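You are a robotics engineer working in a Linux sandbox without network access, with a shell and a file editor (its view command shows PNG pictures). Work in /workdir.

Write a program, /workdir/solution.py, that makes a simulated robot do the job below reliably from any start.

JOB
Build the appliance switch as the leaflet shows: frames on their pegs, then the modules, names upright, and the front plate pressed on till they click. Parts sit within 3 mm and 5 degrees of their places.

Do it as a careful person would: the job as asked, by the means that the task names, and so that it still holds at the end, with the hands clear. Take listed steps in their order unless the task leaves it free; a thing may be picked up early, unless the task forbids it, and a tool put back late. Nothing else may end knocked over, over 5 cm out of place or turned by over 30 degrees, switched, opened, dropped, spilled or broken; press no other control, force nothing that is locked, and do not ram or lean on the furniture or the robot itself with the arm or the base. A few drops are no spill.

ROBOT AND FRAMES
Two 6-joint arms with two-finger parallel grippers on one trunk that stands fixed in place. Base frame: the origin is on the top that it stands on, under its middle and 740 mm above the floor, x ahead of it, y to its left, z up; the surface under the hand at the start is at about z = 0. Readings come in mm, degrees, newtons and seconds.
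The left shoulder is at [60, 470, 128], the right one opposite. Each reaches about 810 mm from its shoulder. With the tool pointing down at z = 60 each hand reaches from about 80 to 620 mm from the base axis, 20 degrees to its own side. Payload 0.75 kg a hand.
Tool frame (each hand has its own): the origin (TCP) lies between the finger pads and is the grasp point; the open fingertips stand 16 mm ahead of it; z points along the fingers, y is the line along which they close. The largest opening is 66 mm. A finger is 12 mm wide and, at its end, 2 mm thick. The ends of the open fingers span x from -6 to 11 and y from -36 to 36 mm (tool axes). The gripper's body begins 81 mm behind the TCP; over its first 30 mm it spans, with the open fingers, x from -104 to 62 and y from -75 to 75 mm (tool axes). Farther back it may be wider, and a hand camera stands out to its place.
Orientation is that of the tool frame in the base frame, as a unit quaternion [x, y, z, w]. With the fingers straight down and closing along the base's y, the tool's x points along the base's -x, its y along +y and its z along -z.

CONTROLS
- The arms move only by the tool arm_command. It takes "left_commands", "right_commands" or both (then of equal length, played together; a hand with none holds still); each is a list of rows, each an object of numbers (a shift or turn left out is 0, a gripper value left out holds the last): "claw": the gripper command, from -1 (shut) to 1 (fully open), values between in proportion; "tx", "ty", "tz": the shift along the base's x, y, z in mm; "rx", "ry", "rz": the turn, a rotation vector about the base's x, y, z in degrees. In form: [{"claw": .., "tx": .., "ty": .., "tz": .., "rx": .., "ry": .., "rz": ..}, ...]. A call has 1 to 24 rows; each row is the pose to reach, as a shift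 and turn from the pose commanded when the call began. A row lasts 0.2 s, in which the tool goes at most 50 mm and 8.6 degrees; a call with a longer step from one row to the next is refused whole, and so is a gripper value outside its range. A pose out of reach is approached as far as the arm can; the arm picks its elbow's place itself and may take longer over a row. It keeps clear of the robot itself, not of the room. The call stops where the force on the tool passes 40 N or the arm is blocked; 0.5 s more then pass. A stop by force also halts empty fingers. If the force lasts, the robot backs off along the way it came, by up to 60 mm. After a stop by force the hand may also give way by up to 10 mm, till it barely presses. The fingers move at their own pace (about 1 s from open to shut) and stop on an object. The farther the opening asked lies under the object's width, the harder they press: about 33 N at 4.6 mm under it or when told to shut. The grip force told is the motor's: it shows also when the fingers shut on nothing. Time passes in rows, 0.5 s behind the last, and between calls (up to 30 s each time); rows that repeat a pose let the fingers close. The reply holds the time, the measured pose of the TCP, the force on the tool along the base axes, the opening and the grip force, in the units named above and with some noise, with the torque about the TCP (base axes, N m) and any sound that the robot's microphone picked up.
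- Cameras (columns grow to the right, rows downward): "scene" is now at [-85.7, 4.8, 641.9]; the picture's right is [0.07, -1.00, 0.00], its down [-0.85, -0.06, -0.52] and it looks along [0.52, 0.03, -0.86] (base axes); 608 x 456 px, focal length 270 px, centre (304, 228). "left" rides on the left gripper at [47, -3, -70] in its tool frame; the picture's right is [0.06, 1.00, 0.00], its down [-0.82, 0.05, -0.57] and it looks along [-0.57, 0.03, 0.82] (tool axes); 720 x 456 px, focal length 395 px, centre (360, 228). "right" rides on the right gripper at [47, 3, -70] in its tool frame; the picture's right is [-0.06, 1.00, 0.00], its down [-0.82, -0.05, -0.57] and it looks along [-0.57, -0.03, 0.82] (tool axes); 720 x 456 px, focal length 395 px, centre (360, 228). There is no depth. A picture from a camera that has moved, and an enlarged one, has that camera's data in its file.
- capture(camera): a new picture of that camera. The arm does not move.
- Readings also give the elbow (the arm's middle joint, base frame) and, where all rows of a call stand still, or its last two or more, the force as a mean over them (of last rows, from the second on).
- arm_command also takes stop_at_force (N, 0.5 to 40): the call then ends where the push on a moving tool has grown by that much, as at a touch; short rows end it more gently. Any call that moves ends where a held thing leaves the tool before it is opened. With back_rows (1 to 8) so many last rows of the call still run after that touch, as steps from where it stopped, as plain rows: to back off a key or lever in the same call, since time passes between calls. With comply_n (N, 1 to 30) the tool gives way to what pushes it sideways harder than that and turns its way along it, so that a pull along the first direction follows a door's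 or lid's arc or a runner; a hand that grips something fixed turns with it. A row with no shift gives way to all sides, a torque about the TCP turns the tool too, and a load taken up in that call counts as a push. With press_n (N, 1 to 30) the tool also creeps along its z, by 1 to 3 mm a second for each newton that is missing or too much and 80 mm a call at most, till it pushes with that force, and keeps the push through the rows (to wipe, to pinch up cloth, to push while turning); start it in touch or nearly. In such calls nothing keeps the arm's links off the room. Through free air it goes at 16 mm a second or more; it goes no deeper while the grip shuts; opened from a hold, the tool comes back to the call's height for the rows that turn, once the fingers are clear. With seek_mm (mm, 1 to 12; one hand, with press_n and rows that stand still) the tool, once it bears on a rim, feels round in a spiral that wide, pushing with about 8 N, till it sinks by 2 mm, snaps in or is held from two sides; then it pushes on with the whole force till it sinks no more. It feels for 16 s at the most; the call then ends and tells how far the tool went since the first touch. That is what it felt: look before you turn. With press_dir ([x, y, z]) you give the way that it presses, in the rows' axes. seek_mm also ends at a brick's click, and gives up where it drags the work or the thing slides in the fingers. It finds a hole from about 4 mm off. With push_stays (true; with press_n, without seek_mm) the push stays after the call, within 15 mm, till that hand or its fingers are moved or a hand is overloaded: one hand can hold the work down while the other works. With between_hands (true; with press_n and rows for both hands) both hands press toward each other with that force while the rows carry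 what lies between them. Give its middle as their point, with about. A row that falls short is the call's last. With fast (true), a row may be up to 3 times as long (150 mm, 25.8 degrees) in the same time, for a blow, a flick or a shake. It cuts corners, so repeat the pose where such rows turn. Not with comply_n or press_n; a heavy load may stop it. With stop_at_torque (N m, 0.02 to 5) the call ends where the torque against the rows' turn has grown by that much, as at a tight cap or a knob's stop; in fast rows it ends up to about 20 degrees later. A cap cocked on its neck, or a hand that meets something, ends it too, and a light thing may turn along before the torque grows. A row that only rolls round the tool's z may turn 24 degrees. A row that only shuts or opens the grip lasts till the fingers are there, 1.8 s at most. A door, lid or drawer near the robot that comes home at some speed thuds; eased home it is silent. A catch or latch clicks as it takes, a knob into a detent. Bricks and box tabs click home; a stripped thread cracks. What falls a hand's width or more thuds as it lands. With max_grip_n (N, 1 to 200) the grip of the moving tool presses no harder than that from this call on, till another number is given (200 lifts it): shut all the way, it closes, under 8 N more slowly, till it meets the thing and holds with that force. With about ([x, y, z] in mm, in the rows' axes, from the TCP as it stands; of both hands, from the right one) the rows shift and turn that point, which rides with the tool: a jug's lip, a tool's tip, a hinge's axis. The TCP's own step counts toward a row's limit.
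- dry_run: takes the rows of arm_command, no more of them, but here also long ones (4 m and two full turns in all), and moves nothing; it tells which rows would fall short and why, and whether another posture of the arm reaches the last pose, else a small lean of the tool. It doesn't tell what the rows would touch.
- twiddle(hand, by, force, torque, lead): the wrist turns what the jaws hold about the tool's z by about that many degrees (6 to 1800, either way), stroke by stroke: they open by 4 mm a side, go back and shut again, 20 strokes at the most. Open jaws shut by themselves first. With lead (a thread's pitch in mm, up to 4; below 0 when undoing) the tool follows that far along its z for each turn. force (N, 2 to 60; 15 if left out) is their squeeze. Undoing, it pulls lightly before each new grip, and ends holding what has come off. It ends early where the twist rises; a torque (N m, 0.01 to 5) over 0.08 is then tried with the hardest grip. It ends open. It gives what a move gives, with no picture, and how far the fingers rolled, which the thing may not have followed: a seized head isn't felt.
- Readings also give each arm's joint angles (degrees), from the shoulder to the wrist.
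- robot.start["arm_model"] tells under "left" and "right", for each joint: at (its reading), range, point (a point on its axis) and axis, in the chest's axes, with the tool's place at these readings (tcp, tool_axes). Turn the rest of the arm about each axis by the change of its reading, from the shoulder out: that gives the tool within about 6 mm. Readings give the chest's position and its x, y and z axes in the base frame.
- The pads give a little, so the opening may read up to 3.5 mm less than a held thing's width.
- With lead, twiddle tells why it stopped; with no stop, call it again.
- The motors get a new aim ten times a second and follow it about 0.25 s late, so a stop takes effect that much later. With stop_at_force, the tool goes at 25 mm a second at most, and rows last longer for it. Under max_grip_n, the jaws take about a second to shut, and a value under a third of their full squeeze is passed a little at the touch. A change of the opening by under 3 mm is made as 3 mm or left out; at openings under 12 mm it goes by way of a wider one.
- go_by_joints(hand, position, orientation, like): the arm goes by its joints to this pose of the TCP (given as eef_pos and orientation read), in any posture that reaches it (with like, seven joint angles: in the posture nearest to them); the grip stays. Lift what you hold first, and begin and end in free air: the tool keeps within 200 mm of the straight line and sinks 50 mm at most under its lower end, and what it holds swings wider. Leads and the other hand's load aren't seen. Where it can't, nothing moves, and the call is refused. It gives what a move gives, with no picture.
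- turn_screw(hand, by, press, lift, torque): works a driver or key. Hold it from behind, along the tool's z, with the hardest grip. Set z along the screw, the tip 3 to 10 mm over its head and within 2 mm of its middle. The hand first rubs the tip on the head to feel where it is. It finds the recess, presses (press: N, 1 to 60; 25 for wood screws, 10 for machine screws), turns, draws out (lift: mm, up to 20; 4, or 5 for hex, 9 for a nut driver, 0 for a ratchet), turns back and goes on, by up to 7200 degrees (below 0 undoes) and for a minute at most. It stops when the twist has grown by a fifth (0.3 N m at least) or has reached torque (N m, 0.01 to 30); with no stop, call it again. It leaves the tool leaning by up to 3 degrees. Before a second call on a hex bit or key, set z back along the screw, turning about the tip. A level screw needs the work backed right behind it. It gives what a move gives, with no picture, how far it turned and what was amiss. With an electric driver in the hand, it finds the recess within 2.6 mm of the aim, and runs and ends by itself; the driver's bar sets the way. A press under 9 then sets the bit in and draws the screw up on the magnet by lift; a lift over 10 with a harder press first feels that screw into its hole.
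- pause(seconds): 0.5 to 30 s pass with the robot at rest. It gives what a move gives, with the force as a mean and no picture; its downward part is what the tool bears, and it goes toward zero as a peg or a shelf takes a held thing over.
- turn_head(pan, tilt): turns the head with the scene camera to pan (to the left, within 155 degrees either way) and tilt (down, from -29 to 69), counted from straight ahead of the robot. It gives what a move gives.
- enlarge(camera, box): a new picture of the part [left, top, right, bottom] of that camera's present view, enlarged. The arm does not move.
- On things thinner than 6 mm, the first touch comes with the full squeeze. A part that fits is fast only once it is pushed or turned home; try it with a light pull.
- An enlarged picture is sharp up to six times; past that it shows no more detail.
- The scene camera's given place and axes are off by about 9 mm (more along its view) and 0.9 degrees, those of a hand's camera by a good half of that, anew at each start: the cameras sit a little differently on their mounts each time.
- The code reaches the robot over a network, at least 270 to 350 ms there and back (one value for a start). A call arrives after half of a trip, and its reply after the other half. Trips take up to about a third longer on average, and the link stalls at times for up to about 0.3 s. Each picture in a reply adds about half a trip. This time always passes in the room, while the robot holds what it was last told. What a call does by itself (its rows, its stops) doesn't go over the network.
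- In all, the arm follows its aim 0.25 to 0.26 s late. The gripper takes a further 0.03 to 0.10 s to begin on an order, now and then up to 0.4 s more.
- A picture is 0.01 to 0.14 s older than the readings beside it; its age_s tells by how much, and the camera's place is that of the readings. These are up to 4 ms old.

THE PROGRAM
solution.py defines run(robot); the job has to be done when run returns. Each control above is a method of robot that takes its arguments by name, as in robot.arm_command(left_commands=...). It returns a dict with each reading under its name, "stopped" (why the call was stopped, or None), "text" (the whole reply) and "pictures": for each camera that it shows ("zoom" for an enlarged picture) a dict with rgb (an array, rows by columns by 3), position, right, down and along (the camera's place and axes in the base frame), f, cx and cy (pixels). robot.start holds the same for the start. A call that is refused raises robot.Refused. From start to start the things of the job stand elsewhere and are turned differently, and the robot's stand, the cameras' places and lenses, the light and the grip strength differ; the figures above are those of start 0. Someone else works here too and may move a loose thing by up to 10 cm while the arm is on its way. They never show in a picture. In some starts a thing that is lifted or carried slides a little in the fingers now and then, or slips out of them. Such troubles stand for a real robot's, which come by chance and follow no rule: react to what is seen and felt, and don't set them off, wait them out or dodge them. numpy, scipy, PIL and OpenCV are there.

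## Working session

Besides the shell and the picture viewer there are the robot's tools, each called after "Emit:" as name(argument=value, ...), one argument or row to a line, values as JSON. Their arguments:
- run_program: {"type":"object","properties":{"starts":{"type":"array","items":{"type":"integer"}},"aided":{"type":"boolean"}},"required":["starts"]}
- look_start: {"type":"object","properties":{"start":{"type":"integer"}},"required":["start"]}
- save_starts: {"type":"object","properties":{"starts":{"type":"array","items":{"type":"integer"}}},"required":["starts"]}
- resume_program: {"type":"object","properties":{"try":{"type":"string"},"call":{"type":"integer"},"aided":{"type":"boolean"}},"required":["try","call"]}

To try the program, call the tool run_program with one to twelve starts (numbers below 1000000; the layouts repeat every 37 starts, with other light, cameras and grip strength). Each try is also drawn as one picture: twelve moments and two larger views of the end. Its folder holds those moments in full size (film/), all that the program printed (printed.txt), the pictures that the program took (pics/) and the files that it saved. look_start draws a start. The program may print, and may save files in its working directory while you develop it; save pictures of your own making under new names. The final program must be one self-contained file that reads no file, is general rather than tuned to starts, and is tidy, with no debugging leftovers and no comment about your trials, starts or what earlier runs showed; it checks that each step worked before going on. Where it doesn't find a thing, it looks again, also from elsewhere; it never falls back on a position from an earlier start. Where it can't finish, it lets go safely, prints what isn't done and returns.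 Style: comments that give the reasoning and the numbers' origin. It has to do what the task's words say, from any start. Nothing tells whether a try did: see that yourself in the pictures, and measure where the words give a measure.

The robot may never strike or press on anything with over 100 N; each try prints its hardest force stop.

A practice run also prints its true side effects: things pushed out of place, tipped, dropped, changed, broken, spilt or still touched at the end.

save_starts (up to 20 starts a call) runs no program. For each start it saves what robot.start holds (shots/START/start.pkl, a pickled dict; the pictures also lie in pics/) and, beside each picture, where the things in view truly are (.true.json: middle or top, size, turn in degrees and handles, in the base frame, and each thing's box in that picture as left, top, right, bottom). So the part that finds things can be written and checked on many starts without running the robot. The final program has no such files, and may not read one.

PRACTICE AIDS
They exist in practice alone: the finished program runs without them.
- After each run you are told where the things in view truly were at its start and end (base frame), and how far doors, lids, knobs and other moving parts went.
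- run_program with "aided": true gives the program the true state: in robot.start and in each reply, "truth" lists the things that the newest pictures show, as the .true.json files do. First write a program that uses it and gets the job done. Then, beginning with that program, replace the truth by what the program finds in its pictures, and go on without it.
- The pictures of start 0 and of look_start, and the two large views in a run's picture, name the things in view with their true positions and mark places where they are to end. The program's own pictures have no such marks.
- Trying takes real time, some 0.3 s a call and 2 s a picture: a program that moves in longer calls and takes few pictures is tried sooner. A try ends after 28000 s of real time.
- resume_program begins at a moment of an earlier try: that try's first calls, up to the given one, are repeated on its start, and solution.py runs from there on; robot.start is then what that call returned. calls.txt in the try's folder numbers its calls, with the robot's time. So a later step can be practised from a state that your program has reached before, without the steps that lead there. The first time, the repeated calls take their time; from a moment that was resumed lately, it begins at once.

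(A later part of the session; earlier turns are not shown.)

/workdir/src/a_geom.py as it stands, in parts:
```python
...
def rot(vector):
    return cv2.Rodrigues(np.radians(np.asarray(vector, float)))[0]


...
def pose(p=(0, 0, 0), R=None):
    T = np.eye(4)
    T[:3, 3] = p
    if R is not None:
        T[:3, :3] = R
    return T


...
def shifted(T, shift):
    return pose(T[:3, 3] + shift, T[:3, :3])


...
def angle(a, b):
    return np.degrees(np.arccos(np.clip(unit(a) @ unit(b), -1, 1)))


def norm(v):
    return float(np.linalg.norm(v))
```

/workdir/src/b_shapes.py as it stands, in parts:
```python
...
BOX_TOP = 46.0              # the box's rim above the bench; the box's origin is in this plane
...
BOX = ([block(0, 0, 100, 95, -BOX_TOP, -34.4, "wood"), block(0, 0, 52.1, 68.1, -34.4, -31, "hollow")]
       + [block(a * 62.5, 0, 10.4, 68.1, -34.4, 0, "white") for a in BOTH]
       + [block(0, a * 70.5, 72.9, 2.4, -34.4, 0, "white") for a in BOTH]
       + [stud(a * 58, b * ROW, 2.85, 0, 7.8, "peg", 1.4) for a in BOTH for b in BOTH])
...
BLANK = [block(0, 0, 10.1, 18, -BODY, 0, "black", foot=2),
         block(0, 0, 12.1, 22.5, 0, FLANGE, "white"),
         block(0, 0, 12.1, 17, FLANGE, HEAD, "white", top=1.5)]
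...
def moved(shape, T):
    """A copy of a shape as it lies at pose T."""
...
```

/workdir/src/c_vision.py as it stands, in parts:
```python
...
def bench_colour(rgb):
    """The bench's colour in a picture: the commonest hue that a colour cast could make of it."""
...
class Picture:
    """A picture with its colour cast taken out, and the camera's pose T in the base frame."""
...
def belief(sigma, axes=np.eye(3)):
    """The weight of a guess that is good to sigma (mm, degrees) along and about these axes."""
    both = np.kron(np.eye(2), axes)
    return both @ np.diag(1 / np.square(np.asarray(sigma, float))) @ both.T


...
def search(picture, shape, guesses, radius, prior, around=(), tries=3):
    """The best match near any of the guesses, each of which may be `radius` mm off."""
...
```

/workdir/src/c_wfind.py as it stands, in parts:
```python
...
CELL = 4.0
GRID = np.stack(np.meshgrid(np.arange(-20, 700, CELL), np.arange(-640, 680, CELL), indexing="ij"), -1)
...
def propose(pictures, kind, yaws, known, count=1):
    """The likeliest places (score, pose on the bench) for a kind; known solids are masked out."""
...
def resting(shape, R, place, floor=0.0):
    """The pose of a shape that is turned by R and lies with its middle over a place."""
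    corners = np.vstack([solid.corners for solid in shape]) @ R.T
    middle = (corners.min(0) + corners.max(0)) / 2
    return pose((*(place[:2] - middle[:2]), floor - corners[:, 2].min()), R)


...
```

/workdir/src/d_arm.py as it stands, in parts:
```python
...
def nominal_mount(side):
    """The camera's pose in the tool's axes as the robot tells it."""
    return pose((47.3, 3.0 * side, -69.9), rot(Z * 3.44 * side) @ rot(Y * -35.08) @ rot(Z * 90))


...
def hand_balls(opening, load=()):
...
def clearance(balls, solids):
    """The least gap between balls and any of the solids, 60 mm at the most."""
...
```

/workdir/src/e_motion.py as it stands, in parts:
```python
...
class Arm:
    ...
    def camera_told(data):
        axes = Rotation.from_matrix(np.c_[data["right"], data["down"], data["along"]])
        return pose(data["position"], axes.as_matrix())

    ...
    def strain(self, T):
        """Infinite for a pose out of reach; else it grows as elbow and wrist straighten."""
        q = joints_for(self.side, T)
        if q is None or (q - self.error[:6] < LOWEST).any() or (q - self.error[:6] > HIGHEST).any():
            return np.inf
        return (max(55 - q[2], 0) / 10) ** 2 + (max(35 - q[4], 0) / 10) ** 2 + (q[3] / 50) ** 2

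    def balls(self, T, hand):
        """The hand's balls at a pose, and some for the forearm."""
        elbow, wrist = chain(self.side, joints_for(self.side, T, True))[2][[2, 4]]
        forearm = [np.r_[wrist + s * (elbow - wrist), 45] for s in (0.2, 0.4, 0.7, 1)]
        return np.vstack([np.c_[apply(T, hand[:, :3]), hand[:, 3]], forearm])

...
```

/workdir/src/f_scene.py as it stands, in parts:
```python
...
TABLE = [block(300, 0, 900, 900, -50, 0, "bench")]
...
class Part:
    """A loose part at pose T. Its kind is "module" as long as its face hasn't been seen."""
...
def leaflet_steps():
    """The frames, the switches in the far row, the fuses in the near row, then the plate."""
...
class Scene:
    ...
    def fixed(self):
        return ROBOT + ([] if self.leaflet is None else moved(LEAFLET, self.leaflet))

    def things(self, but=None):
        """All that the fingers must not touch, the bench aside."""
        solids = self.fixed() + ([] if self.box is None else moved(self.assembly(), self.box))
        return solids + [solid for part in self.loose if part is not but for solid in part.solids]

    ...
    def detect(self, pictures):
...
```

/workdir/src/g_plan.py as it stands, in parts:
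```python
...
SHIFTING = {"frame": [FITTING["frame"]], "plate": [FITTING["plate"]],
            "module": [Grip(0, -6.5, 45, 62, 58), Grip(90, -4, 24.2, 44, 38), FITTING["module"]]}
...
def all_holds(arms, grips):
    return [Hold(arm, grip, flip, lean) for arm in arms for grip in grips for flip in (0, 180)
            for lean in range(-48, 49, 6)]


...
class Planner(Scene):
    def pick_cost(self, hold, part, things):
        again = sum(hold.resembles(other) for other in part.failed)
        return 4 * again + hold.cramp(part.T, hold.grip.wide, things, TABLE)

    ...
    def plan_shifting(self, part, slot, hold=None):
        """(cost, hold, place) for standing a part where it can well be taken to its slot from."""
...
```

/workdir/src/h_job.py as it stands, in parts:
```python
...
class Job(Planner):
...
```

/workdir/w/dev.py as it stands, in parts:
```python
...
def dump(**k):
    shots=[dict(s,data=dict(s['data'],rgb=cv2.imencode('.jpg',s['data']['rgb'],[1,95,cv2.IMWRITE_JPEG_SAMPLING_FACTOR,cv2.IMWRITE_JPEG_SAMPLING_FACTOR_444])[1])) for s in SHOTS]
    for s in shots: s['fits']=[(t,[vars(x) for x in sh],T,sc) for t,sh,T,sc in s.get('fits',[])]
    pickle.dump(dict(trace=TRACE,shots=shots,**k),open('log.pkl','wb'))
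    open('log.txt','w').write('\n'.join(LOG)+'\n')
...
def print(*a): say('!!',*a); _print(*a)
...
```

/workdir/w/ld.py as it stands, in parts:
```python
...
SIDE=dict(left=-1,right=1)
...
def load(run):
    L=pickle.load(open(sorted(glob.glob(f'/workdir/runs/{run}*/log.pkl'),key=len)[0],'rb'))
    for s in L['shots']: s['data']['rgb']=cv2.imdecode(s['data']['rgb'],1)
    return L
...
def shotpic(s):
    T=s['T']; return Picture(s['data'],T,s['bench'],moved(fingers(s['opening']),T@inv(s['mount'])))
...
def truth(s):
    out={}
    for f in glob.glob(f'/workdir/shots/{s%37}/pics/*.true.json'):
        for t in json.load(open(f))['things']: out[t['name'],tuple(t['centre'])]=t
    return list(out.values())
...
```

Emit:
run_program(
  starts=[0,1],
)

```text
start 0: the program ran to its end; ended at 983 s after 483 calls; force stops 0; side effects: none; picture: runs/014_start0/film.png
truly, at the start (base frame, mm): grid frame middle [153.0, 73.0, 4.0], turned -92.0 degrees; grid frame middle [376.0, 179.0, 12.0], turned -93.0 degrees; red switch module middle [445.0, -231.0, 20.0], turned -48.0 degrees; fuse module middle [153.0, -220.0, 18.0], turned -103.0 degrees; black switch module middle [352.0, -193.0, 20.0], turned -92.0 degrees; fuse module middle [311.0, -260.0, 18.0], turned -48.0 degrees; blue switch module middle [454.0, -378.0, 20.0], turned -98.0 degrees; fuse module middle [297.0, -326.0, 18.0], turned -82.0 degrees; green switch module middle [453.0, -288.0, 20.0], turned -80.0 degrees; fuse module middle [261.0, -399.0, 18.0], turned -78.0 degrees; brass front plate middle [281.0, 399.0, 8.0], turned 30.0 degrees; grid switch leaflet middle [587.0, 53.0, 133.0], turned -79.0 degrees
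truly, at the end (base frame, mm): grid frame middle [320.0, -60.0, 50.0], turned 90.0 degrees; red switch module middle [319.0, -22.0, 52.0], turned -90.0 degrees; fuse module middle [259.0, -47.0, 51.0], turned 90.0 degrees; black switch module middle [319.0, -47.0, 52.0], turned -90.0 degrees; fuse module middle [259.0, -23.0, 51.0], turned 90.0 degrees; blue switch module middle [319.0, -72.0, 52.0], turned -89.0 degrees; fuse module middle [259.0, -73.0, 51.0], turned 90.0 degrees; green switch module middle [319.0, -97.0, 52.0], turned -90.0 degrees; fuse module middle [259.0, -98.0, 51.0], turned 90.0 degrees; brass front plate middle [290.0, -60.0, 54.0], turned 90.0 degrees; valve actuator middle [265.0, 825.0, 26.0], turned -90.0 degrees
green switch: the green is no longer where it was
The switch is built.

start 1: the program ran to its end; ended at 1137 s after 497 calls; force stops 0; side effects: none; picture: runs/014_start1/film.png
truly, at the start (base frame, mm): grid frame middle [136.0, 190.0, 4.0], turned -91.0 degrees; grid frame middle [429.0, 266.0, 4.0], turned -82.0 degrees; red switch module middle [400.0, -241.0, 20.0], turned -88.0 degrees; fuse module middle [114.0, -25.0, 12.0], turned 117.0 degrees; black switch module middle [323.0, -117.0, 12.0], turned -78.0 degrees; fuse module middle [166.0, -121.0, 18.0], turned -110.0 degrees; blue switch module middle [331.0, -318.0, 12.0], turned -36.0 degrees; fuse module middle [213.0, -248.0, 18.0], turned -83.0 degrees; green switch module middle [409.0, -100.0, 20.0], turned -103.0 degrees; fuse module middle [175.0, -335.0, 12.0], turned -151.0 degrees; brass front plate middle [331.0, 490.0, 8.0], turned -83.0 degrees; grid switch leaflet middle [551.0, -31.0, 133.0], turned -92.0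 degrees
truly, at the end (base frame, mm): grid frame middle [320.0, 40.0, 50.0], turned 90.0 degrees; grid frame middle [260.0, 40.0, 50.0], turned 90.0 degrees; red switch module middle [319.0, 77.0, 52.0], turned -90.0 degrees; fuse module middle [114.0, -25.0, 12.0], turned 117.0 degrees; black switch module middle [323.0, -117.0, 12.0], turned -78.0 degrees; fuse module middle [166.0, -121.0, 18.0], turned -110.0 degrees; blue switch module middle [331.0, -318.0, 12.0], turned -36.0 degrees; fuse module middle [213.0, -248.0, 18.0], turned -83.0 degrees; green switch module middle [409.0, -100.0, 20.0], turned -103.0 degrees; fuse module middle [175.0, -335.0, 12.0], turned -151.0 degrees; brass front plate middle [331.0, 490.0, 8.0], turned -83.0 degrees
black switch: no hold was found for the module
black switch: no hold was found for the module
black switch: no hold was found for the module
black switch: no hold was found for the module
black switch: no hold was found for the module
black switch: no hold was found for the module
black switch: no hold was found for the module
black switch: no hold was found for the module
black switch: no hold was found for the module
black switch: the module is no longer where it was
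black switch: no hold was found for the module
Not done: black switch, blue switch, green switch, fuse 1, fuse 2, fuse 3, fuse 4, front plate
```

```bash
cd /workdir; cat runs/014_start0/log.txt | cut -c1-150 | sed -n '1,150p'
```

```text
box [292.6 -59.2  46. ] -90.35588603465351 n 6 worst 0.890495431437621 [-0.1 -0.2  0.2 -0.1 -0.6 -2.8  0.   0.1  0.  -0.3 -0.2 -0. ] [-1.7 -0.7  0.5  
leaflet 0.936472700259299 [496.  36.] -80.0
  found plate [281.1 398.6   1.1] 30 0 0.7
  found frame [153.2  72.8  -0.1] 88 1 0.92
  found frame [377.5 180.4   7.6] 87 0 0.86
  found module [ 259.8 -396.    27.1] 102 1 0.92
  found fuse [ 153.  -218.7   23.7] 77 0 0.89
  found fuse [ 295.6 -323.8   26. ] 97 1 0.86
  found green [ 449.9 -287.    25.7] -81 0 0.85
  found fuse [ 309.8 -258.6   25.5] 131 1 0.84
  found black [ 351.3 -192.5   26.4] -92 2 0.82
  found blue [ 451.7 -376.4   24.5] -98 1 0.82
  found red [ 444.2 -230.6   22.4] -48 0 0.77
far frame : frame [153.2  72.8  -0.1] direct (0.1, 'right', 0, 0) shift None call 23 shot 20
   part 0.86 556 [ 4.1  2.2  0.2  0.4 -1.1  0.1]  #20
     at grasp [ 0.5 -0.4  0.1 -0.1 -0.  -0. ] F [-0.2, 2.1, -0.1] o66.0 c29 
     shut [ 0.3 -1.4  0.1 -0.3 -0.2 -0.3] F [0.9, 4.2, 0.7] o50.9 c30 
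   held 0.8 [-0.7  0.1  0.2  0.1  0.2 -0.1]  #21
   held 0.69 [-0.1 -0.1 -0.2 -0.2  0.1  0.1]  #22
   box 0.84 305 [-0.9  2.9  0.7 -0.   0.4 -0. ]  #22
   held 0.74 [ 0.1 -0.  -0.   0.3  0.1  0.1]  #23
   box 0.79 275 [-0.5  2.9  0.9  0.1  0.4 -0. ]  #23
     aligned [ 0.7  0.   9.6  0.2 -0.1 -0.1] F [0.4, 1.1, -0.1] o50.9 c44 
     down [-0.6 -1.2  6.7 -0.   0.1 -0.1] F [0.2, 0.6, 2.7] o50.9 c45 
     down [ 0.  -0.8  4.2 -0.   0.1 -0.2] F [-0.7, -2.2, 0.7] o50.9 c46 
     down [-0.1 -1.9  0.9 -0.1 -0.  -0. ] F [-1.4, -2.3, 1.6] o50.9 c47 
   box 0.78 439 [-0.9  2.9  0.8 -0.   0.4 -0. ]  #24
   placed 0.76 545 [ 0.5 -0.6  0.3  0.6  0.1  0.2] False  #24
near frame : frame [377.5 180.4   7.6] direct (0.2, 'left', 0, 6) shift None call 51 shot 25
   part 0.86 609 [-0.6 -0.4  0.8 -0.2 -0.1 -0. ]  #25
     at grasp [-0.2 -0.  -0.3 -0.4  0.2 -0. ] F [1.5, -0.7, 2.2] o66.0 c57 
     shut [-0.5  0.3 -1.1 -0.4  0.2 -0. ] F [-1.0, 1.0, 4.1] o50.9 c58 
   held 0.78 [ 0.2  0.1 -0.8 -0.2 -0.1 -0.3]  #26
   held 0.59 [-0.1 -0.1 -0.1  0.1  0.1  0. ]  #27
   box 0.69 548 [-1.  -1.   0.4  0.2 -0.2 -0.1]  #27
   held 0.6 [ 0.2  0.1 -0.3 -0.1  0.2 -0.1]  #28
   box 0.6 723 [-0.8 -0.8 -0.2  0.1 -0.1 -0.1]  #28
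     aligned [-0.2  1.5  9.1  0.4  0.1  0. ] F [-0.1, 1.2, -4.5] o50.9 c71 
     down [ 0.8 -0.4  6.6 -0.3 -0.2 -0. ] F [0.8, -1.5, 2.7] o50.9 c72 
     down [ 1.2 -0.2  2.  -0.  -0.1  0.1] F [0.9, -0.2, 1.1] o50.9 c73 
     down [ 1.3 -0.3  0.5 -0.2 -0.1  0.1] F [0.2, -0.1, 5.2] o50.9 c74 
   box 0.7 897 [-0.7 -0.8 -0.   0.2 -0.  -0. ]  #29
   placed 0.72 610 [ 0.1 -0.3 -0.3  0.9  0.8 -0.3] False  #29
red switch : red [ 444.2 -230.6   22.4] direct (0.0, 'right', 180, 0) shift None call 78 shot 30
   part 0.9 233 [ 4.4  1.8  1.8  0.8 -0.2 -0.1]  #30
     at grasp [-0.  -0.5  0.3 -0.  -0.2  0. ] F [0.9, 1.4, 2.5] o49.9 c84 
     shut [-0.2 -0.5 -0.  -0.  -0.2 -0.4] F [-1.1, -1.6, 3.5] o32.8 c85 
   held 0.81 [ 0.   0.   0.4 -0.2 -0.1  0.2]  #31
   held 0.82 [ 0.  -0.1  0.1  0.2  0.1 -0. ]  #32
   box 0.74 760 [ 1.   0.8  0.6  0.3 -0.3 -0.1]  #32
   row 0.69 189 [ 0.   0.  -0.3 -0.  -0.   0. ]  #32
   held 0.81 [ 0.   0.1 -0.1 -0.2 -0.  -0. ]  #33
   box 0.74 895 [ 0.9  0.7  0.6  0.2 -0.5 -0.2]  #33
   row 0.64 204 [ 0.  -0.  -0.1 -0.  -0.   0. ]  #33
     aligned [-0.6  0.5 24.4  0.   0.2  0. ] F [-4.9, -11.3, -1.7] o32.8 c98 
     down [-0.6  0.7 22.4  0.2  0.1  0. ] F [2.8, 5.2, 1.8] o32.8 c99 
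     down [-0.7 -0.  18.7 -0.1  0.1  0. ] F [1.1, 1.9, 2.8] o32.8 c100 
     down [-0.1  0.2 15.8  0.2  0.1  0. ] F [0.7, 4.1, 4.6] o32.8 c101 
     8 N [-0.3 -0.  14.3  0.2  0.1  0. ] F [-3.0, -5.9, 4.8] o32.8 c102 
     12 N [-1.6  0.2  7.9 -0.2  0.4  0.2] F [0.2, -1.0, 7.0] o32.8 c103 
     12 N [-1.5  0.2  6.4 -0.1  0.2  0.2] F [3.7, 6.7, 14.1] o32.8 c104 
     16 N [-1.5  0.1  6.4  0.2  0.1  0.1] F [-2.1, -4.5, 15.5] o32.8 c105 
     20 N [-1.6  0.   6.3  0.2  0.   0.2] F [-1.7, -2.3, 18.4] o32.8 c106 
     24 N [-1.4  0.   1.7  0.1  0.4  0.1] F [2.9, 4.8, 20.0] o32.8 c107 ['heard: snap']
   box 0.68 1053 [ 0.9  0.9  0.5  0.3 -0.5  0.1]  #34
   row 0.6 367 [ 0.   0.4 -0.1 -0.1  0.   0.1]  #34
   placed 0.77 208 [ 0.1 -0.3  0.8 -0.4 -0.5 -0. ] True  #34
black switch : black [ 355.7 -190.7   28.2] direct (0.0, 'right', 180, 0) shift None call 111 shot 35
   part 0.92 210 [-0.3 -1.1 -4.1 -1.5 -0.8 -0.1]  #35
     at grasp [ 0.1  0.5  0.4  0.3 -0.1  0.2] F [1.9, 1.4, 2.7] o49.8 c117 
     shut [-0.5 -1.1 -0.3 -0.1 -0.1 -0.3] F [-2.1, -2.3, 2.8] o32.8 c118 
   held 0.87 [-0.   0.   0.6 -0.1 -0.   0.2]  #36
   held 0.86 [-0.1 -0.   0.2  0.1  0.1 -0. ]  #37
   box 0.76 756 [ 0.7  1.   0.6  0.  -0.5  0.2]  #37
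   row 0.67 186 [ 0.   0.3 -0.3 -0.   0.  -0. ]  #37
   held 0.86 [ 0.1  0.  -0.2 -0.1 -0.   0. ]  #38
   box 0.74 972 [ 0.9  0.9  1.  -0.2 -0.6  0.3]  #38
   row 0.67 306 [ 0.   0.1  0.1  0.2 -0.  -0. ]  #38
     aligned [-0.2  0.1 24.4 -0.  -0.   0.1] F [-3.4, -3.7, -3.4] o32.8 c128 
     down [ 0.1 -0.1 22.   0.1 -0.1  0. ] F [0.4, 1.4, 2.6] o32.8 c129 
     down [-0.   0.4 20.4  0.1 -0.1  0. ] F [0.6, 0.7, 3.9] o32.8 c130 
     down [-0.4  0.3 20.   0.1 -0.2  0. ] F [-1.4, -1.9, 6.6] o32.8 c131 
     down [-0.4  0.2 19.9  0.1 -0.2  0. ] F [-1.1, -1.6, 7.0] o32.8 c132 
     8 N [-1.7 -0.6 15.1 -0.3  0.2 -0. ] F [1.0, 2.5, 2.9] o32.8 c133 
     8 N [-1.7 -0.6 13.6 -0.2  0.1  0. ] F [1.6, 4.6, 7.9] o32.8 c134 
     12 N [-1.7 -0.6  8.6 -0.4  0.3 -0. ] F [-0.4, -0.1, 4.6] o32.8 c135 
     12 N [-1.5 -0.7  7.2 -0.4  0.3 -0. ] F [0.8, 3.2, 11.6] o32.8 c136 
     16 N [-1.6 -0.5  6.  -0.1  0.2  0. ] F [0.8, 1.3, 14.9] o32.8 c137 
     20 N [-1.5 -0.6  3.6 -0.   0.1 -0. ] F [2.8, 5.3, 16.9] o32.8 c138 
     20 N [-1.5 -0.7 -0.2 -0.2  0.1  0.1] F [3.6, 5.5, 17.8] o32.8 c139 ['heard: snap']
   box 0.7 1180 [ 0.8  1.1  0.7 -0.1 -0.7  0.3]  #39
   row 0.64 530 [-0.3  0.4  0.  -0.   0.  -0.4]  #39
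   placed 0.86 191 [ 0.3 -0.1  0.2  0.1  0.2  0.3] True  #39
blue switch : blue [ 451.7 -376.4   24.5] direct (0.0, 'right', 0, 0) shift None call 143 shot 40
   part 0.91 220 [ 3.2  2.7  0.4  0.4  1.  -0.2]  #40
     at grasp [ 1.8 -0.   0.9 -0.1 -0.3  0.1] F [3.1, 0.1, -3.3] o49.8 c150 
     shut [ 1.6 -0.   1.2 -0.1 -0.3  0.1] F [-1.5, 0.3, 1.1] o32.8 c151 
   held 0.81 [-1.9 -0.   1.4  0.2 -0.2  0.7]  #41
   held 0.74 [-0.1 -0.   0.4  0.1  0.1 -0. ]  #42
   box 0.75 776 [-1.5  2.5  0.7 -0.   0.1  0.4]  #42
   row 0.73 176 [-0.1  0.2  0.1 -0.  -0.1 -0.1]  #42
   held 0.72 [ 0.1  0.  -0.1 -0.   0.4  0. ]  #43
   box 0.74 885 [-1.3  2.7  0.6 -0.2  0.   0.4]  #43
   row 0.73 271 [ 0.   0.  -0.   0.  -0.1  0.1]  #43
     aligned [-0.3 -0.2 24.2 -0.   0.   0. ] F [-4.9, -10.3, -1.6] o32.8 c164 
     down [-0.4  0.3 21.   0.2 -0.1  0. ] F [0.1, 0.6, 3.0] o32.8 c165 
     down [-0.  -0.2 20.4  0.  -0.2  0. ] F [1.7, 2.1, 6.5] o32.8 c166 
     down [ 0.6 -0.8 16.2  0.2 -0.2 -0. ] F [-0.5, 2.3, 2.4] o32.8 c167 
     8 N [-0.  -0.7 14.9  0.1 -0.   0.2] F [-0.6, -1.3, 5.5] o32.8 c168 
     12 N [ 0.2 -0.7 10.6 -0.1  0.1  0.1] F [1.6, -0.1, 5.0] o32.8 c169 
     12 N [ 0.2 -0.6  8.2 -0.1  0.1  0. ] F [2.6, 3.1, 9.8] o32.8 c170 
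     12 N [ 0.4 -0.7  7.5 -0.1 -0.   0.1] F [2.8, 3.4, 12.0] o32.8 c171 
     16 N [ 0.2 -0.7  6.8  0.  -0.1  0.1] F [0.8, -0.2, 13.4] o32.8 c172 
     20 N [ 0.1 -0.8  6.8  0.1 -0.2  0. ] F [-0.2, -0.7, 17.5] o32.8 c173 
     24 N [ 0.2 -0.9  1.8 -0.1  0.1  0. ] F [4.0, 4.9, 17.1] o32.8 c174 
     24 N [ 0.3 -1.   0.7 -0.1  0.2  0. ] F [4.1, 6.0, 23.3] o32.8 c175 ['heard: snap']
   box 0.67 1161 [-1.4  2.6  0.4 -0.1  0.1  0.4]  #44
   row 0.62 461 [-0.   0.2  0.   0.  -0.  -0.2]  #44
   placed 0.81 171 [-0.1 -0.1  0.7 -0.2 -0.8  0.4] True  #44
green switch : green [ 457.5 -282.4   28. ] direct (0.0, 'right', 180, 0) shift None call 179 shot 45
   part 0.02 216 [15.4 13.5  1.2 -0.   0.   1. ]  #45
!! green switch: the green is no longer where it was
  found plate [281.8 398.2   0.6] 30 0 0.75
  found fuse [ 153.7 -218.4   23.8] 77 0 0.89
  found fuse [ 309.7 -259.1   25.1] 131 1 0.87
  found fuse [ 295.7 -324.4   25.7] 98 1 0.87
  found green [ 491.4 -333.7   24.4] -87 1 0.84
  found fuse [ 260.7 -397.6   23. ] 102 2 0.81
green switch : green [ 491.4 -333.7   24.4] direct (0.0, 'right', 180, 0) shift None call 198 shot 57
   part 0.92 216 [ 4.6  1.2  0.5 -0.4  0.7 -0.3]  #57
     at grasp [ 0.1 -0.6 -0.3 -0.1 -0.   0.4] F [-5.9, -1.7, -1.0] o49.8 c204 
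     shut [ 0.8 -0.1 -0.5  0.  -0.   0.4] F [-1.9, -0.9, 2.4] o32.8 c205 
   held 0.84 [ 0.2 -0.   0.  -0.1 -0.1  0.2]  #58
   held 0.76 [-0.1 -0.   0.3  0.2  0.1  0. ]  #59
   box 0.72 855 [ 0.5  1.   0.9  0.1 -0.9  0. ]  #59
   row 0.74 438 [-0.   0.4 -0.2 -0.   0.  -0.1]  #59
   held 0.75 [ 0.   0.  -0.1 -0.1 -0.   0. ]  #60
   box 0.69 981 [ 0.7  0.9  1.2  0.  -1.  -0. ]  #60
   row 0.73 531 [-0.   0.4 -0.1 -0.1  0.1 -0.1]  #60
     aligned [-0.4 -0.1 24.4  0.1 -0.  -0. ] F [1.7, 2.2, 2.6] o32.8 c214 
     down [-0.  -0.1 21.   0.  -0.1 -0. ] F [1.5, 0.6, 2.2] o32.8 c215 
     down [-0.8 -0.1 17.2 -0.   0.1  0.3] F [0.4, 1.2, 3.8] o32.8 c216 
     down [-0.9 -0.6 15.1  0.   0.  -0. ] F [0.2, 0.4, 4.0] o32.8 c217 
     8 N [-1.  -0.7 13.2  0.   0.  -0.1] F [1.5, 2.5, 8.0] o32.8 c218 
     12 N [-1.3 -0.7  8.4 -0.3  0.4 -0.1] F [3.0, 3.6, 7.8] o32.8 c219 
     12 N [-1.3 -0.5  6.8 -0.2  0.2 -0.1] F [1.7, 3.7, 12.3] o32.8 c220 
     16 N [-1.4 -0.6  5.3 -0.2  0.2 -0.1] F [1.9, 3.2, 16.1] o32.8 c221 
     20 N [-1.4 -0.7  5.3  0.   0.2 -0.1] F [0.2, 0.2, 20.3] o32.8 c222 
     24 N [-1.5 -0.7  1.1 -0.   0.2 -0.1] F [0.3, -1.4, 18.0] o32.8 c223 
     24 N [-1.4 -0.7 -0.3 -0.2  0.3 -0.1] F [1.0, 1.2, 22.3] o32.8 c224 ['heard: snap']
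```

View /workdir/runs/014_start0/film.png

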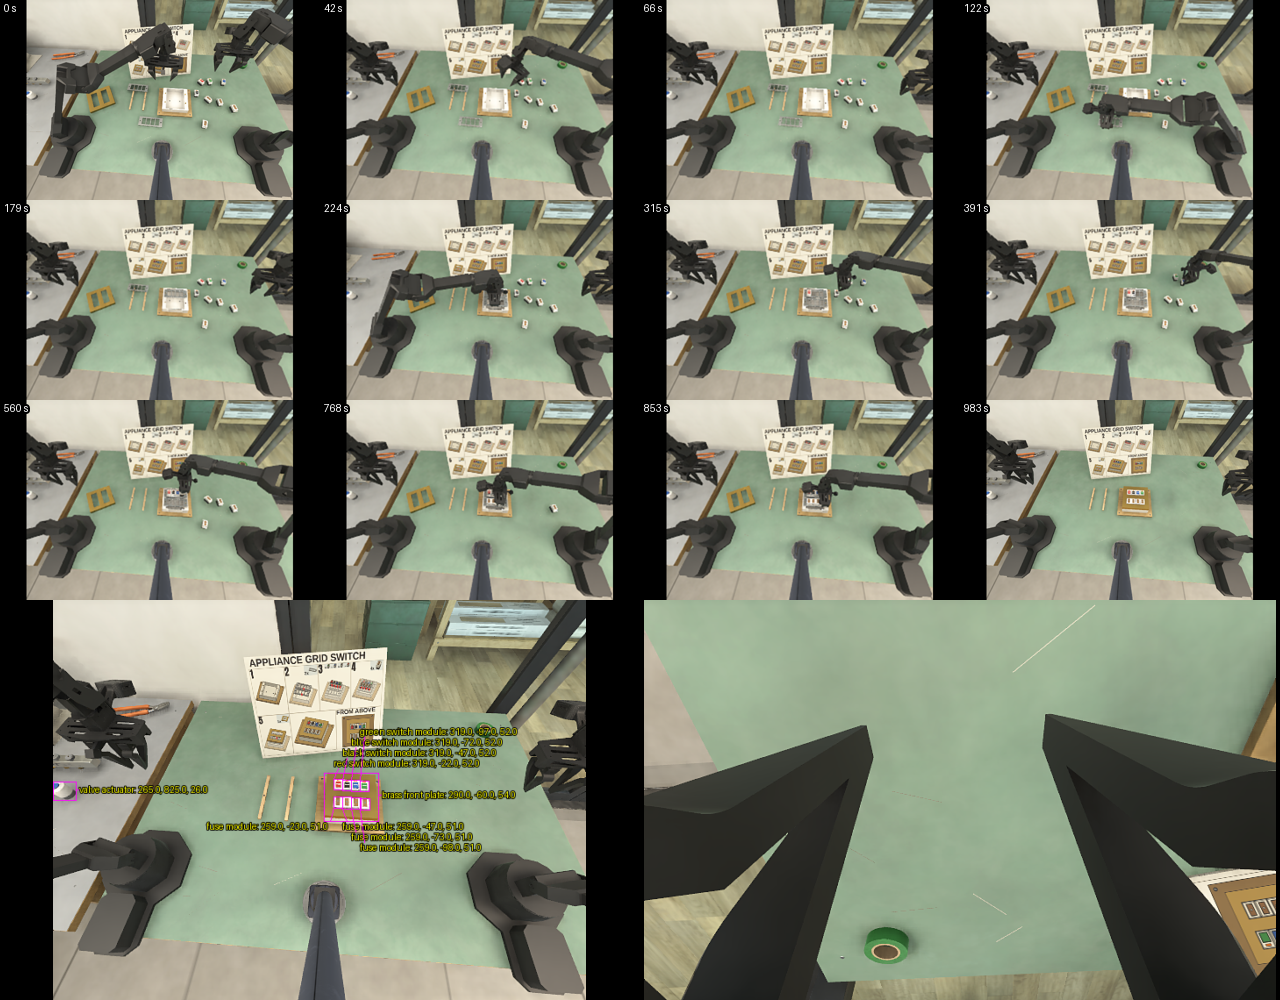

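```bash
cd /workdir; grep -n -A60 "^front plate" runs/014_start0/log.txt | cut -c1-150; grep -v "^   " runs/014_start1/log.txt | cut -c1-200 | head -60
```

```text
250:front plate : plate [281.8 398.2   0.6] direct (0.6, 'left', 0, 12) shift None call 346 shot 82
251-   part 0.68 449 [-0.2  1.1  0.3  0.  -0.2  0.1]  #82
252-     at grasp [-0.2  0.6  0.3 -0.   0.3 -0.1] F [0.9, 1.2, 3.7] o49.9 c351 
253-     shut [-1.6 -0.4 -0.3  0.1  0.4 -0.1] F [-2.3, 1.8, 1.2] o24.0 c352 
254-   held 0.73 [-1.1 -0.  -0.7  0.3 -0.5 -0.1]  #83
255-   held 0.52 [-0.   0.   0.3  0.2 -0.3  0.2]  #84
256-   box 0.68 1172 [-1.4 -0.5  0.5  0.1 -0.6  0.3]  #84
257-   held 0.44 [-0.  -0.1 -0.3 -0.3  0.3 -0.2]  #85
258-   box 0.68 1247 [-1.5 -0.1  0.8  0.  -0.8  0.4]  #85
259-     aligned [-0.2 -0.3 14.2  0.  -0.1 -0.2] F [2.1, -4.1, -1.5] o24.0 c365 
260-   box 0.38 1848 [-1.2 -0.4  0.8  0.  -0.7  0.3]  #86
261-   placed 0.57 299 [ 1.5 -0.   3.2 -2.2 -0.  -0.2] False  #86
262-   box 0.38 1677 [-1.5  2.9  1.3 -0.3 -0.5  0.4]  #87
263-   placed 0.57 223 [ 0.2  0.2  1.1 -1.1  0.2 -0.4] False  #87
264-     down [ 0.3 -0.8  3.3  0.2 -0.1 -0.4] F [-0.4, -1.4, 1.8] o0.0 c377 
265-     down [ 1.2  1.3  2.   0.6 -0.4 -0.1] F [-0.4, -0.1, 2.3] o0.0 c378 
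266-     down [ 1.7  1.1  0.8  0.6 -0.4 -0.1] F [0.3, 1.0, 4.7] o0.0 c379 
267-     down [ 1.8  1.6  0.8  0.7 -0.5  0.2] F [-0.6, -0.9, 4.9] o0.0 c380 
268-     down [ 1.7  1.6  0.8  0.7 -0.5 -0.1] F [2.5, 3.0, 7.1] o0.0 c381 
269-     8 N [ 1.6  1.2  0.8  0.6 -0.4 -0.2] F [1.9, 4.8, 9.3] o0.0 c382 
270-     12 N [ 1.5  0.7  0.8  0.6 -0.4 -0.2] F [0.9, 2.4, 11.0] o0.0 c383 
271-     16 N [ 1.6  0.6  0.8  0.6 -0.4 -0.2] F [0.8, 1.4, 14.9] o0.0 c384 
272-     20 N [ 1.6  0.6  0.8  0.6 -0.4 -0.2] F [2.6, 3.9, 18.8] o0.0 c385 
273-     24 N [ 1.6  0.6  0.7  0.6 -0.4 -0.2] F [3.0, 4.7, 21.4] o0.0 c386 
274-     28 N [ 1.4  0.7  0.7  0.6 -0.4 -0.2] F [2.0, 3.2, 25.0] o0.0 c387 
275-     32 N [ 2.   1.  -0.2  0.6 -0.5 -0.2] F [5.6, 9.2, 29.9] o0.0 c388 ['heard: snap']
276-   box 0.36 1847 [-1.7  2.7  0.8 -0.2  0.4  0.1]  #88
277-   placed 0.53 216 [-0.   0.7  0.3 -0.4 -0.1 -0.2] True  #88
box [291.1  39.4  46. ] -90.03676187061598 n 6 worst 1.751148903698163 [-0.4 -0.3 -0.   1.7 -0.7 -1.   0.   0.2 -0.   0.3 -0.4  0. ] [-0.2 -0.5 -0.1  1.4 -1.  -2.8  0.   0.2 -0.1 -2.1 -0.8  0. ]
leaflet 0.8988398330865967 [460. -28.] -92.0
  found plate [332.2 488.3   0.1] 96 0 0.75
  found frame [429.4 265.6   0.2] 98 0 0.9
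  found frame [137.1 190.5  -0.3] 88 1 0.86
  found fuse [ 213.8 -246.5   26.6] 97 1 0.92
  found module [ 323.9 -114.    11.7] 96 82 0.92
  found module [ 178.8 -333.2   13.7] 23 83 0.91
  found module [ 166.1 -122.3   25.7] 70 1 0.91
  found module [ 329.9 -314.2   16. ] 148 84 0.81
  found red [ 399.6 -238.6   26.9] -88 1 0.81
  found green [409.5 -99.1  21.9] -104 1 0.78
  found module [116.  -26.9  13.1] -58 84 0.78
far frame : frame [137.1 190.5  -0.3] direct (0.0, 'left', 0, 0) shift None call 23 shot 19
near frame : frame [429.4 265.6   0.2] direct (0.0, 'left', 180, 0) shift None call 49 shot 24
red switch : red [ 399.6 -238.6   26.9] direct (1.5, 'right', 0, 18) shift None call 79 shot 29
black switch : module [ 166.1 -122.3   25.7] direct (0.6, 'right', 0, 12) shift None call 138 shot 36
black switch : module [ 323.9 -114.    11.7] direct None shift None call 141 shot 37
!! black switch: no hold was found for the module
  found plate [333.2 490.1  -0.5] 96 0 0.79
  found module [ 168.  -122.7   26.8] 70 1 0.86
  found module [ 180.  -332.5   16.6] 30 83 0.84
  found module [ 322.4 -115.5   13.3] 103 84 0.84
  found green [410.  -98.5  26.3] -104 1 0.83
  found module [116.1 -27.9  13.3] -63 84 0.82
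  found module [ 330.8 -315.1   16.4] 140 83 0.8
  found fuse [ 211.4 -250.    26.5] 96 1 0.77
black switch : module [ 168.  -122.7   26.8] direct (0.6, 'right', 0, 12) shift None call 156 shot 48
black switch : module [ 322.4 -115.5   13.3] direct None shift None call 159 shot 49
!! black switch: no hold was found for the module
  found plate [332.8 487.8   1. ] 96 0 0.77
  found module [ 322.4 -113.2   16.4] 98 83 0.91
  found module [ 179.7 -330.    16.9] 27 83 0.85
  found fuse [ 213.8 -245.2   26.6] 97 1 0.82
  found fuse [ 166.2 -120.7   24.8] 70 1 0.82
  found module [ 329.5 -313.2   16.5] 145 83 0.79
  found module [115.6 -29.6  18.6] -61 84 0.74
  found green [406.6 -98.1  29. ] -103 1 0.73
black switch : module [ 322.4 -113.2   16.4] direct None shift None call 173 shot 61
!! black switch: no hold was found for the module
  found plate [332.3 488.4   0.2] 96 0 0.75
  found module [ 178.9 -333.1   14. ] 23 83 0.95
  found fuse [ 214.  -246.4   26.7] 97 1 0.93
  found module [ 322.7 -114.5   13.3] 99 82 0.93
  found module [ 166.3 -121.9   25. ] 70 1 0.9
  found green [409.4 -99.1  22. ] -104 1 0.81
  found module [ 330.1 -314.4   15.9] 147 84 0.8
  found module [116.1 -27.   13.1] -60 84 0.77
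black switch : module [ 166.3 -121.9   25. ] direct (0.6, 'right', 0, 12) shift None call 187 shot 73
black switch : module [ 322.7 -114.5   13.3] direct None shift None call 190 shot 74
!! black switch: no hold was found for the module
  found plate [333.1 489.9  -0.8] 96 0 0.79
  found module [116.2 -27.7  12.8] -67 84 0.86
  found module [ 322.5 -115.5   13.1] 103 84 0.86
  found module [ 168.3 -123.    27.2] 70 1 0.85
  found module [ 180.3 -332.4   15.5] 30 83 0.85
  found green [410.  -98.6  26.4] -104 1 0.83
  found module [ 330.8 -315.1   15.1] 142 83 0.79
  found fuse [ 211.5 -250.    27.1] 97 1 0.76
black switch : module [ 168.3 -123.    27.2] direct (0.6, 'right', 0, 12) shift None call 204 shot 85
```

```bash
cd /workdir; cat > w/t22.py <<'E'
exec(open('/workdir/w/ld.py').read())
B={}
for st in range(37):
    P=pickle.load(open(f'shots/{st}/start.pkl','rb'))['pictures']; best=None
    for n,d in P.items():
        p=Picture(d,Arm.camera_told(d),bench_colour(d['rgb']))
        T=shifted(propose([p],"box",np.arange(-100,-79,10),[])[0][1],Z*BOX_TOP)
        m=search(p,BOX,[T],20,belief((20,20,15,3,3,3)))
        if best is None or m.score>best[0]: best=(m.score,n,m.T)
    B[st]=pose((*best[2][:2,3],BOX_TOP),rot(Z*-90)); print(st,round(best[0],2),best[1],best[2][:3,3],end=' | ')
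pickle.dump(B,open('w/boxes.pkl','wb'))
E
python3 w/t22.py; grep -A62 "^red switch" runs/014_start1/log.txt | cut -c1-150
```

```text
0 0.73 left [287.95 -55.98  53.23] | 1 0.8 scene [295.04  33.78  29.68] | 2 0.82 scene [292.77  40.68  53.35] | 3 0.83 scene [295.01 -64.55  42.68] | 4 0.72 scene [262.72  60.    40.55] | 5 0.81 scene [220.63 -25.81  31.25] | 6 0.87 scene [245.55  -6.87  44.76] | 7 0.82 right [290.78  58.66  60.8 ] | 8 0.8 scene [278.53  33.55  53.17] | 9 0.84 scene [314.68  46.07  52.1 ] | 10 0.78 left [279.5  -44.56  45.25] | 11 0.81 scene [250.83 -25.96  54.42] | 12 0.79 scene [287.46  81.48  35.83] | 13 0.84 scene [291.71  42.04  41.91] | 14 0.76 left [294.86  34.84  48.82] | 15 0.8 right [289.69  46.67  43.01] | 16 0.85 right [276.64  -9.85  44.88] | 17 0.85 right [288.36 -50.17  39.12] | 18 0.85 right [300.32 -71.44  31.57] | 19 0.78 left [252.39 -12.36  37.25] | 20 0.71 left [287.7  -71.45  53.72] | 21 0.8 right [296.07  32.36  37.85] | 22 0.83 right [285.27  36.97  34.95] | 23 0.82 right [301.21 -62.03  45.02] | 24 0.8 scene [288.74  53.18  37.32] | 25 0.2 left [245.29  -2.77  47.89] | 26 0.83 scene [284.06 -64.    42.03] | 27 0.69 scene [273.46 -57.28  29.7 ] | 28 0.7 scene [272.36  -4.72  48.03] | 29 0.83 right [291.02  45.8   49.27] | 30 0.72 left [286.75 -65.71  48.01] | 31 0.79 right [271.82 -52.85  44.01] | 32 0.73 left [284.76  71.08  57.97] | 33 0.85 scene [263.    48.35  43.08] | 34 0.81 scene [250.18  40.5   47.17] | 35 0.77 scene [234.04 -61.    45.99] | 36 0.81 left [248.01  -5.96  36.81] | red switch : red [ 399.6 -238.6   26.9] direct (1.5, 'right', 0, 18) shift None call 79 shot 29
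   part 0.94 150 [ 5.2  1.  -0.9  0.  -0.  -0.3]  #29
     at grasp [-0.4 -1.  -0.7  0.   0.2 -0.1] F [-2.5, -1.7, -1.9] o49.9 c89 
     shut [-0.1 -0.9 -0.2  0.   0.2 -0.2] F [-3.8, -2.3, 0.0] o32.9 c90 
   held 0.89 [ 0.5  0.   0.5 -0.1 -0.3 -0. ]  #30
   held 0.89 [-0.   0.   0.1 -0.   0.2 -0.1]  #31
   box 0.67 1093 [ 0.8  3.2  0.6 -0.3 -0.1 -0. ]  #31
   row 0.67 429 [-0.1  0.   0.   0.  -0.   0.1]  #31
   held 0.9 [-0.   0.  -0.1 -0.1 -0.2 -0. ]  #32
   box 0.67 1028 [ 1.   3.   0.4 -0.2  0.  -0.1]  #32
   row 0.69 453 [-0.1  0.   0.1  0.1  0.   0. ]  #32
     aligned [-1.4  1.  24.9  0.2  0.1 -0.1] F [1.8, 2.3, -2.9] o32.9 c101 
     down [-1.1  0.3 20.4  0.1  0.2  0.3] F [-4.0, -6.0, 0.3] o32.9 c102 
     down [-0.3  0.3 16.3  0.1  0.1  0.2] F [1.1, 2.7, 3.3] o32.9 c103 
     8 N [-0.6  0.  14.8 -0.2 -0.   0.3] F [-4.0, -4.9, 3.8] o32.9 c104 
     12 N [-1.3 -0.9 10.1 -0.4  0.1  0.3] F [4.2, 10.1, 7.5] o32.9 c105 
     12 N [-1.4 -1.   8.3 -0.5  0.2  0.2] F [6.3, 12.6, 13.1] o32.9 c106 
     16 N [-1.5 -1.1  7.5 -0.5 -0.   0.3] F [2.3, 6.4, 14.2] o32.9 c107 
     20 N [-1.4 -1.6  7.2 -0.8 -0.1  0.5] F [3.2, 10.2, 18.1] o32.9 c108 
     24 N [-1.2 -2.5  6.7 -0.8 -0.1  0.5] F [-0.1, 3.8, 18.0] o32.9 c109 
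     28 N [-1.1 -2.6  6.6 -0.9 -0.1  0.5] F [6.0, 15.7, 25.1] o32.9 c110 
     32 N [-1.1 -2.9  6.2 -1.1 -0.5  0.6] F [2.9, 9.5, 24.8] o32.9 c111 
   box 0.58 1384 [ 1.1  3.4  0.8 -0.  -0.1 -0.1]  #33
   row 0.57 624 [-0.2 -0.9 -0.2  0.   0.1  0.1]  #33
   placed 0.9 156 [ 0.2 -0.5  7.3  0.2  2.1  0.1] False  #33
   box 0.63 1174 [-0.1  0.   0.3  0.1 -0.6 -0.3]  #34
   row 0.65 536 [-0.2 -0.7 -0.3  0.   0.1  0.2]  #34
   placed 0.86 214 [ 0.1 -0.4  6.9 -0.1  1.8  0. ] False  #34
     at grasp [ 0.1 -0.6  0.8 -0.1 -0.   0.1] F [1.3, -0.9, 1.3] o49.9 c125 
     shut [ 0.7 -0.4  0.8 -0.1 -0.   0. ] F [1.0, -0.4, 0.8] o32.9 c126 
     8 N [ 0.5 -0.5  7.7  0.5 -0.   0. ] F [3.0, -4.1, 11.0] o32.9 c127 
     12 N [ 0.4 -0.3  7.7  0.2 -0.1  0. ] F [1.7, -2.7, 11.8] o32.9 c128 
     16 N [ 0.4 -0.3  7.6  0.1 -0.1  0. ] F [1.7, -2.6, 16.6] o32.9 c129 
     20 N [ 0.4 -0.2  7.6  0.1 -0.1  0. ] F [-1.0, 2.6, 18.6] o32.9 c130 
     24 N [ 0.4 -0.2  7.6  0.1 -0.1  0. ] F [1.2, -0.2, 22.4] o32.9 c131 
     28 N [ 0.4 -0.2  7.2  0.1 -0.1  0. ] F [2.8, -4.4, 27.1] o32.9 c132 
     32 N [0.5 0.1 1.3 0.4 0.2 0. ] F [1.6, 0.3, 25.2] o32.9 c133 ['heard: snap']
   box 0.65 1175 [-0.6 -0.  -0.   0.  -0.6 -0.3]  #35
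   row 0.63 530 [-0.2 -0.6 -0.2  0.   0.1  0.1]  #35
   placed 0.85 214 [-0.5 -0.4  0.6 -0.3 -0.2  0.2] True  #35
black switch : module [ 166.1 -122.3   25.7] direct (0.6, 'right', 0, 12) shift None call 138 shot 36
   part 0.91 153 [ 2.3  0.1 -2.   0.6 -0.7 -0.1]  #36
   it is fuse  #36
black switch : module [ 323.9 -114.    11.7] direct None shift None call 141 shot 37
!! black switch: no hold was found for the module
  found plate [333.2 490.1  -0.5] 96 0 0.79
  found module [ 168.  -122.7   26.8] 70 1 0.86
  found module [ 180.  -332.5   16.6] 30 83 0.84
  found module [ 322.4 -115.5   13.3] 103 84 0.84
  found green [410.  -98.5  26.3] -104 1 0.83
  found module [116.1 -27.9  13.3] -63 84 0.82
  found module [ 330.8 -315.1   16.4] 140 83 0.8
  found fuse [ 211.4 -250.    26.5] 96 1 0.77
black switch : module [ 168.  -122.7   26.8] direct (0.6, 'right', 0, 12) shift None call 156 shot 48
   part 0.92 152 [ 0.3  0.1 -2.4  0.7 -1.7 -0.6]  #48
   it is fuse  #48
black switch : module [ 322.4 -115.5   13.3] direct None shift None call 159 shot 49
!! black switch: no hold was found for the module
  found plate [332.8 487.8   1. ] 96 0 0.77
  found module [ 322.4 -113.2   16.4] 98 83 0.91
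  found module [ 179.7 -330.    16.9] 27 83 0.85
  found fuse [ 213.8 -245.2   26.6] 97 1 0.82
  found fuse [ 166.2 -120.7   24.8] 70 1 0.82
```

```bash
cd /workdir; cat > w/fake.py <<'E'
exec(open('/workdir/w/ld.py').read())
np.set_printoptions(precision=1,legacy='1.25')
BOXES=pickle.load(open('/workdir/w/boxes.pkl','rb'))
def fake(st,flip=1):
    S=Job.__new__(Job); S.arms=[]
    for n in('left','right'):
        a=Arm.__new__(Arm); a.name,a.side,a.error,a.opening=n,SIDE[n],np.zeros(12),66; a.mount=nominal_mount(a.side); S.arms.append(a)
    S.left,S.right=S.arms; S.slots=leaflet_steps(); S.loose=[]; S.box=BOXES[st]
    like=np.ones(GRID.shape[:2],'u1')
    for t in truth(st):
        n=t['name']; c=np.array(t['centre']); R=rot(Z*t['yaw'])
        if 'leaflet' in n: S.leaflet=pose((*c[:2],0),R)@pose((0,-96,0))
        elif 'module' in n:
            k=n.split()[0]
            if t['tilt']>5: S.loose.append(Part(k,resting(BLANK,R@rot(Y*84.3*flip),c)))
            else: S.loose.append(Part(k,pose((*c[:2],22),R)))
        elif 'frame' in n: S.loose.append(Part('frame',pose(c-4*Z,R)))
        elif 'plate' in n: S.loose.append(Part('plate',pose((*c[:2],0),R)))
    P=np.dstack([GRID,np.full(GRID.shape[:2],5.)]).reshape(-1,3)
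    for s in S.fixed()+moved(BOX,S.box): like[((P@s.normals.T-s.offsets).max(1)<0).reshape(like.shape)]=0
    like[GRID[...,1]>S.box[1,3]+110]=0
    S.bare=cv2.distanceTransform(like,cv2.DIST_L2,3)*CELL
    return S
def hs(h): return '%s w%d f%d l%d'%(h.arm.name[0],h.grip.width,h.flip,h.lean)
E
cat > w/t23.py <<'E'
exec(open('/workdir/w/fake.py').read())
S=fake(1); part=[p for p in S.loose if p.kind=='black'][0]
for flip in (1,-1):
  S=fake(1,flip); part=[p for p in S.loose if p.kind=='black'][0]; things=S.things(part); print(part.T)
  for h in all_holds(S.arms,SHIFTING['module']):
    c=h.strain(part.T)
    if c<60 and angle((pose(R=rot(Z*0))@h.tool)[:3,2],-Z)<50:
        b=h.arm.balls(part.T@h.tool,hand_balls(h.grip.wide)); print(hs(h),round(c,1),round(S.pick_cost(h,part,things),1),round(clearance(b,things)),round(clearance(b[b[:,3]>1.5],TABLE)))
E
python3 w/t23.py
```

```text
[[   0.     1.     0.2  322.7]
 [  -0.1    0.2   -1.  -121.3]
 [  -1.     0.     0.1   12. ]
 [   0.     0.     0.     1. ]]
r w45 f0 l-48 2.8 4.9 3 27
r w45 f0 l-42 3.9 139.1 -9 14
r w45 f0 l-36 5.1 167.9 -11 -3
r w45 f180 l36 5.1 0.0 13 23
r w45 f180 l42 3.9 0.0 14 27
r w45 f180 l48 2.8 0.0 16 30
r w34 f0 l-48 2.8 1.7 7 28
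r w34 f0 l-42 3.9 135.5 -9 15
r w34 f0 l-36 5.1 265.9 -19 -2
r w34 f180 l36 5.0 0.0 11 24
r w34 f180 l42 3.9 0.0 12 28
r w34 f180 l48 2.8 0.0 21 31
[[   0.     1.    -0.2  323.3]
 [  -0.1    0.2    1.  -112.7]
 [   1.     0.     0.1   12. ]
 [   0.     0.     0.     1. ]]
l w45 f0 l36 7.8 142.6 -9 23
l w45 f0 l42 4.1 177.1 -12 27
l w45 f0 l48 1.9 43.9 -1 30
l w45 f180 l-48 2.0 4.0 4 27
l w45 f180 l-42 4.5 71.6 -4 14
l w45 f180 l-36 8.4 277.4 -18 -3
l w34 f0 l36 8.3 98.3 -6 24
l w34 f0 l42 4.5 62.6 -3 28
l w34 f0 l48 2.0 31.3 0 31
l w34 f180 l-48 2.2 68.2 -3 28
l w34 f180 l-42 4.9 108.4 -7 15
l w34 f180 l-36 8.8 322.7 -17 -2
r w45 f0 l36 4.7 142.6 -9 23
r w45 f0 l42 2.8 177.1 -12 27
r w45 f0 l48 1.9 43.9 -1 30
r w45 f180 l-48 1.9 4.0 4 27
r w45 f180 l-42 3.0 71.6 -4 14
r w34 f0 l42 3.5 62.6 -3 28
r w34 f0 l48 1.9 31.3 0 31
r w34 f180 l-48 2.1 68.2 -3 28
r w34 f180 l-42 4.0 108.4 -7 15
```

```bash
cd /workdir; cat > w/t24.py <<'E'
exec(open('/workdir/w/fake.py').read())
L=load('014_start1'); S=fake(1); S.box=L['box']; S.leaflet=L['leaflet']
for s in S.slots[:3]: s.filled=True
for a in S.arms: a.error=[s for s in L['shots'] if s['name']==a.name][-1]['error']
S.detect([shotpic(s) for s in L['shots'][37:48]])
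part=[p for p in S.loose if norm(p.T[:2,3]-(323,-114))<10][0]; things=S.things(part); print(part.T)
for h in all_holds(S.arms,SHIFTING['module']):
    c=h.strain(part.T)
    if c<60 and abs(h.lean)>30:
        b=h.arm.balls(part.T@h.tool,hand_balls(h.grip.wide)); print(hs(h),round(c,1),round(S.pick_cost(h,part,things),1),round(clearance(b,things)),round(clearance(b[b[:,3]>1.5],TABLE)))
print(S.plan_shifting(part,S.slots[3]))
cv2.imwrite('w/a.png',cv2.resize(np.clip(S.bare*4,0,255).astype('u1')[::-1,::-1],None,fx=3,fy=3))
E
python3 w/t24.py
```

```text
  found plate [333.3 490.1  -0.6] 96 0 0.79
  found module [ 168.  -122.7   26.7] 71 1 0.86
  found module [ 179.9 -332.5   16.7] 31 83 0.84
  found module [ 322.4 -115.5   13.4] 103 84 0.84
  found green [410.1 -98.3  26. ] -104 1 0.83
  found module [116.2 -27.9  13.2] -63 84 0.82
  found module [ 330.9 -315.1   16.3] 140 83 0.79
  found fuse [ 211.4 -250.    26.5] 96 1 0.77
[[  -0.    -1.    -0.2  322.4]
 [   0.1   -0.2    1.  -115.5]
 [  -1.     0.     0.1   13.4]
 [   0.     0.     0.     1. ]]
l w45 f0 l-48 1.9 297.9 -21 28
l w45 f0 l-42 4.1 343.4 -24 16
l w45 f0 l-36 7.7 376.2 -26 -1
l w45 f180 l36 7.2 252.0 -18 25
l w45 f180 l42 3.8 257.6 -18 28
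l w45 f180 l48 1.8 116.7 -7 31
l w34 f0 l-48 2.0 281.6 -20 29
l w34 f0 l-42 4.5 360.4 -25 17
l w34 f0 l-36 8.2 392.7 -28 0
l w34 f180 l36 7.7 253.9 -18 26
l w34 f180 l42 4.1 241.7 -17 29
l w34 f180 l48 1.9 102.3 -6 32
r w45 f0 l-48 1.8 297.9 -21 28
r w45 f0 l-42 2.8 343.4 -24 16
r w45 f180 l42 2.6 257.6 -18 28
r w45 f180 l48 1.8 116.7 -7 31
r w34 f0 l-48 1.9 281.6 -20 29
r w34 f0 l-42 3.6 360.4 -25 17
r w34 f180 l42 3.2 241.7 -17 29
r w34 f180 l48 1.8 102.3 -6 32
None
```

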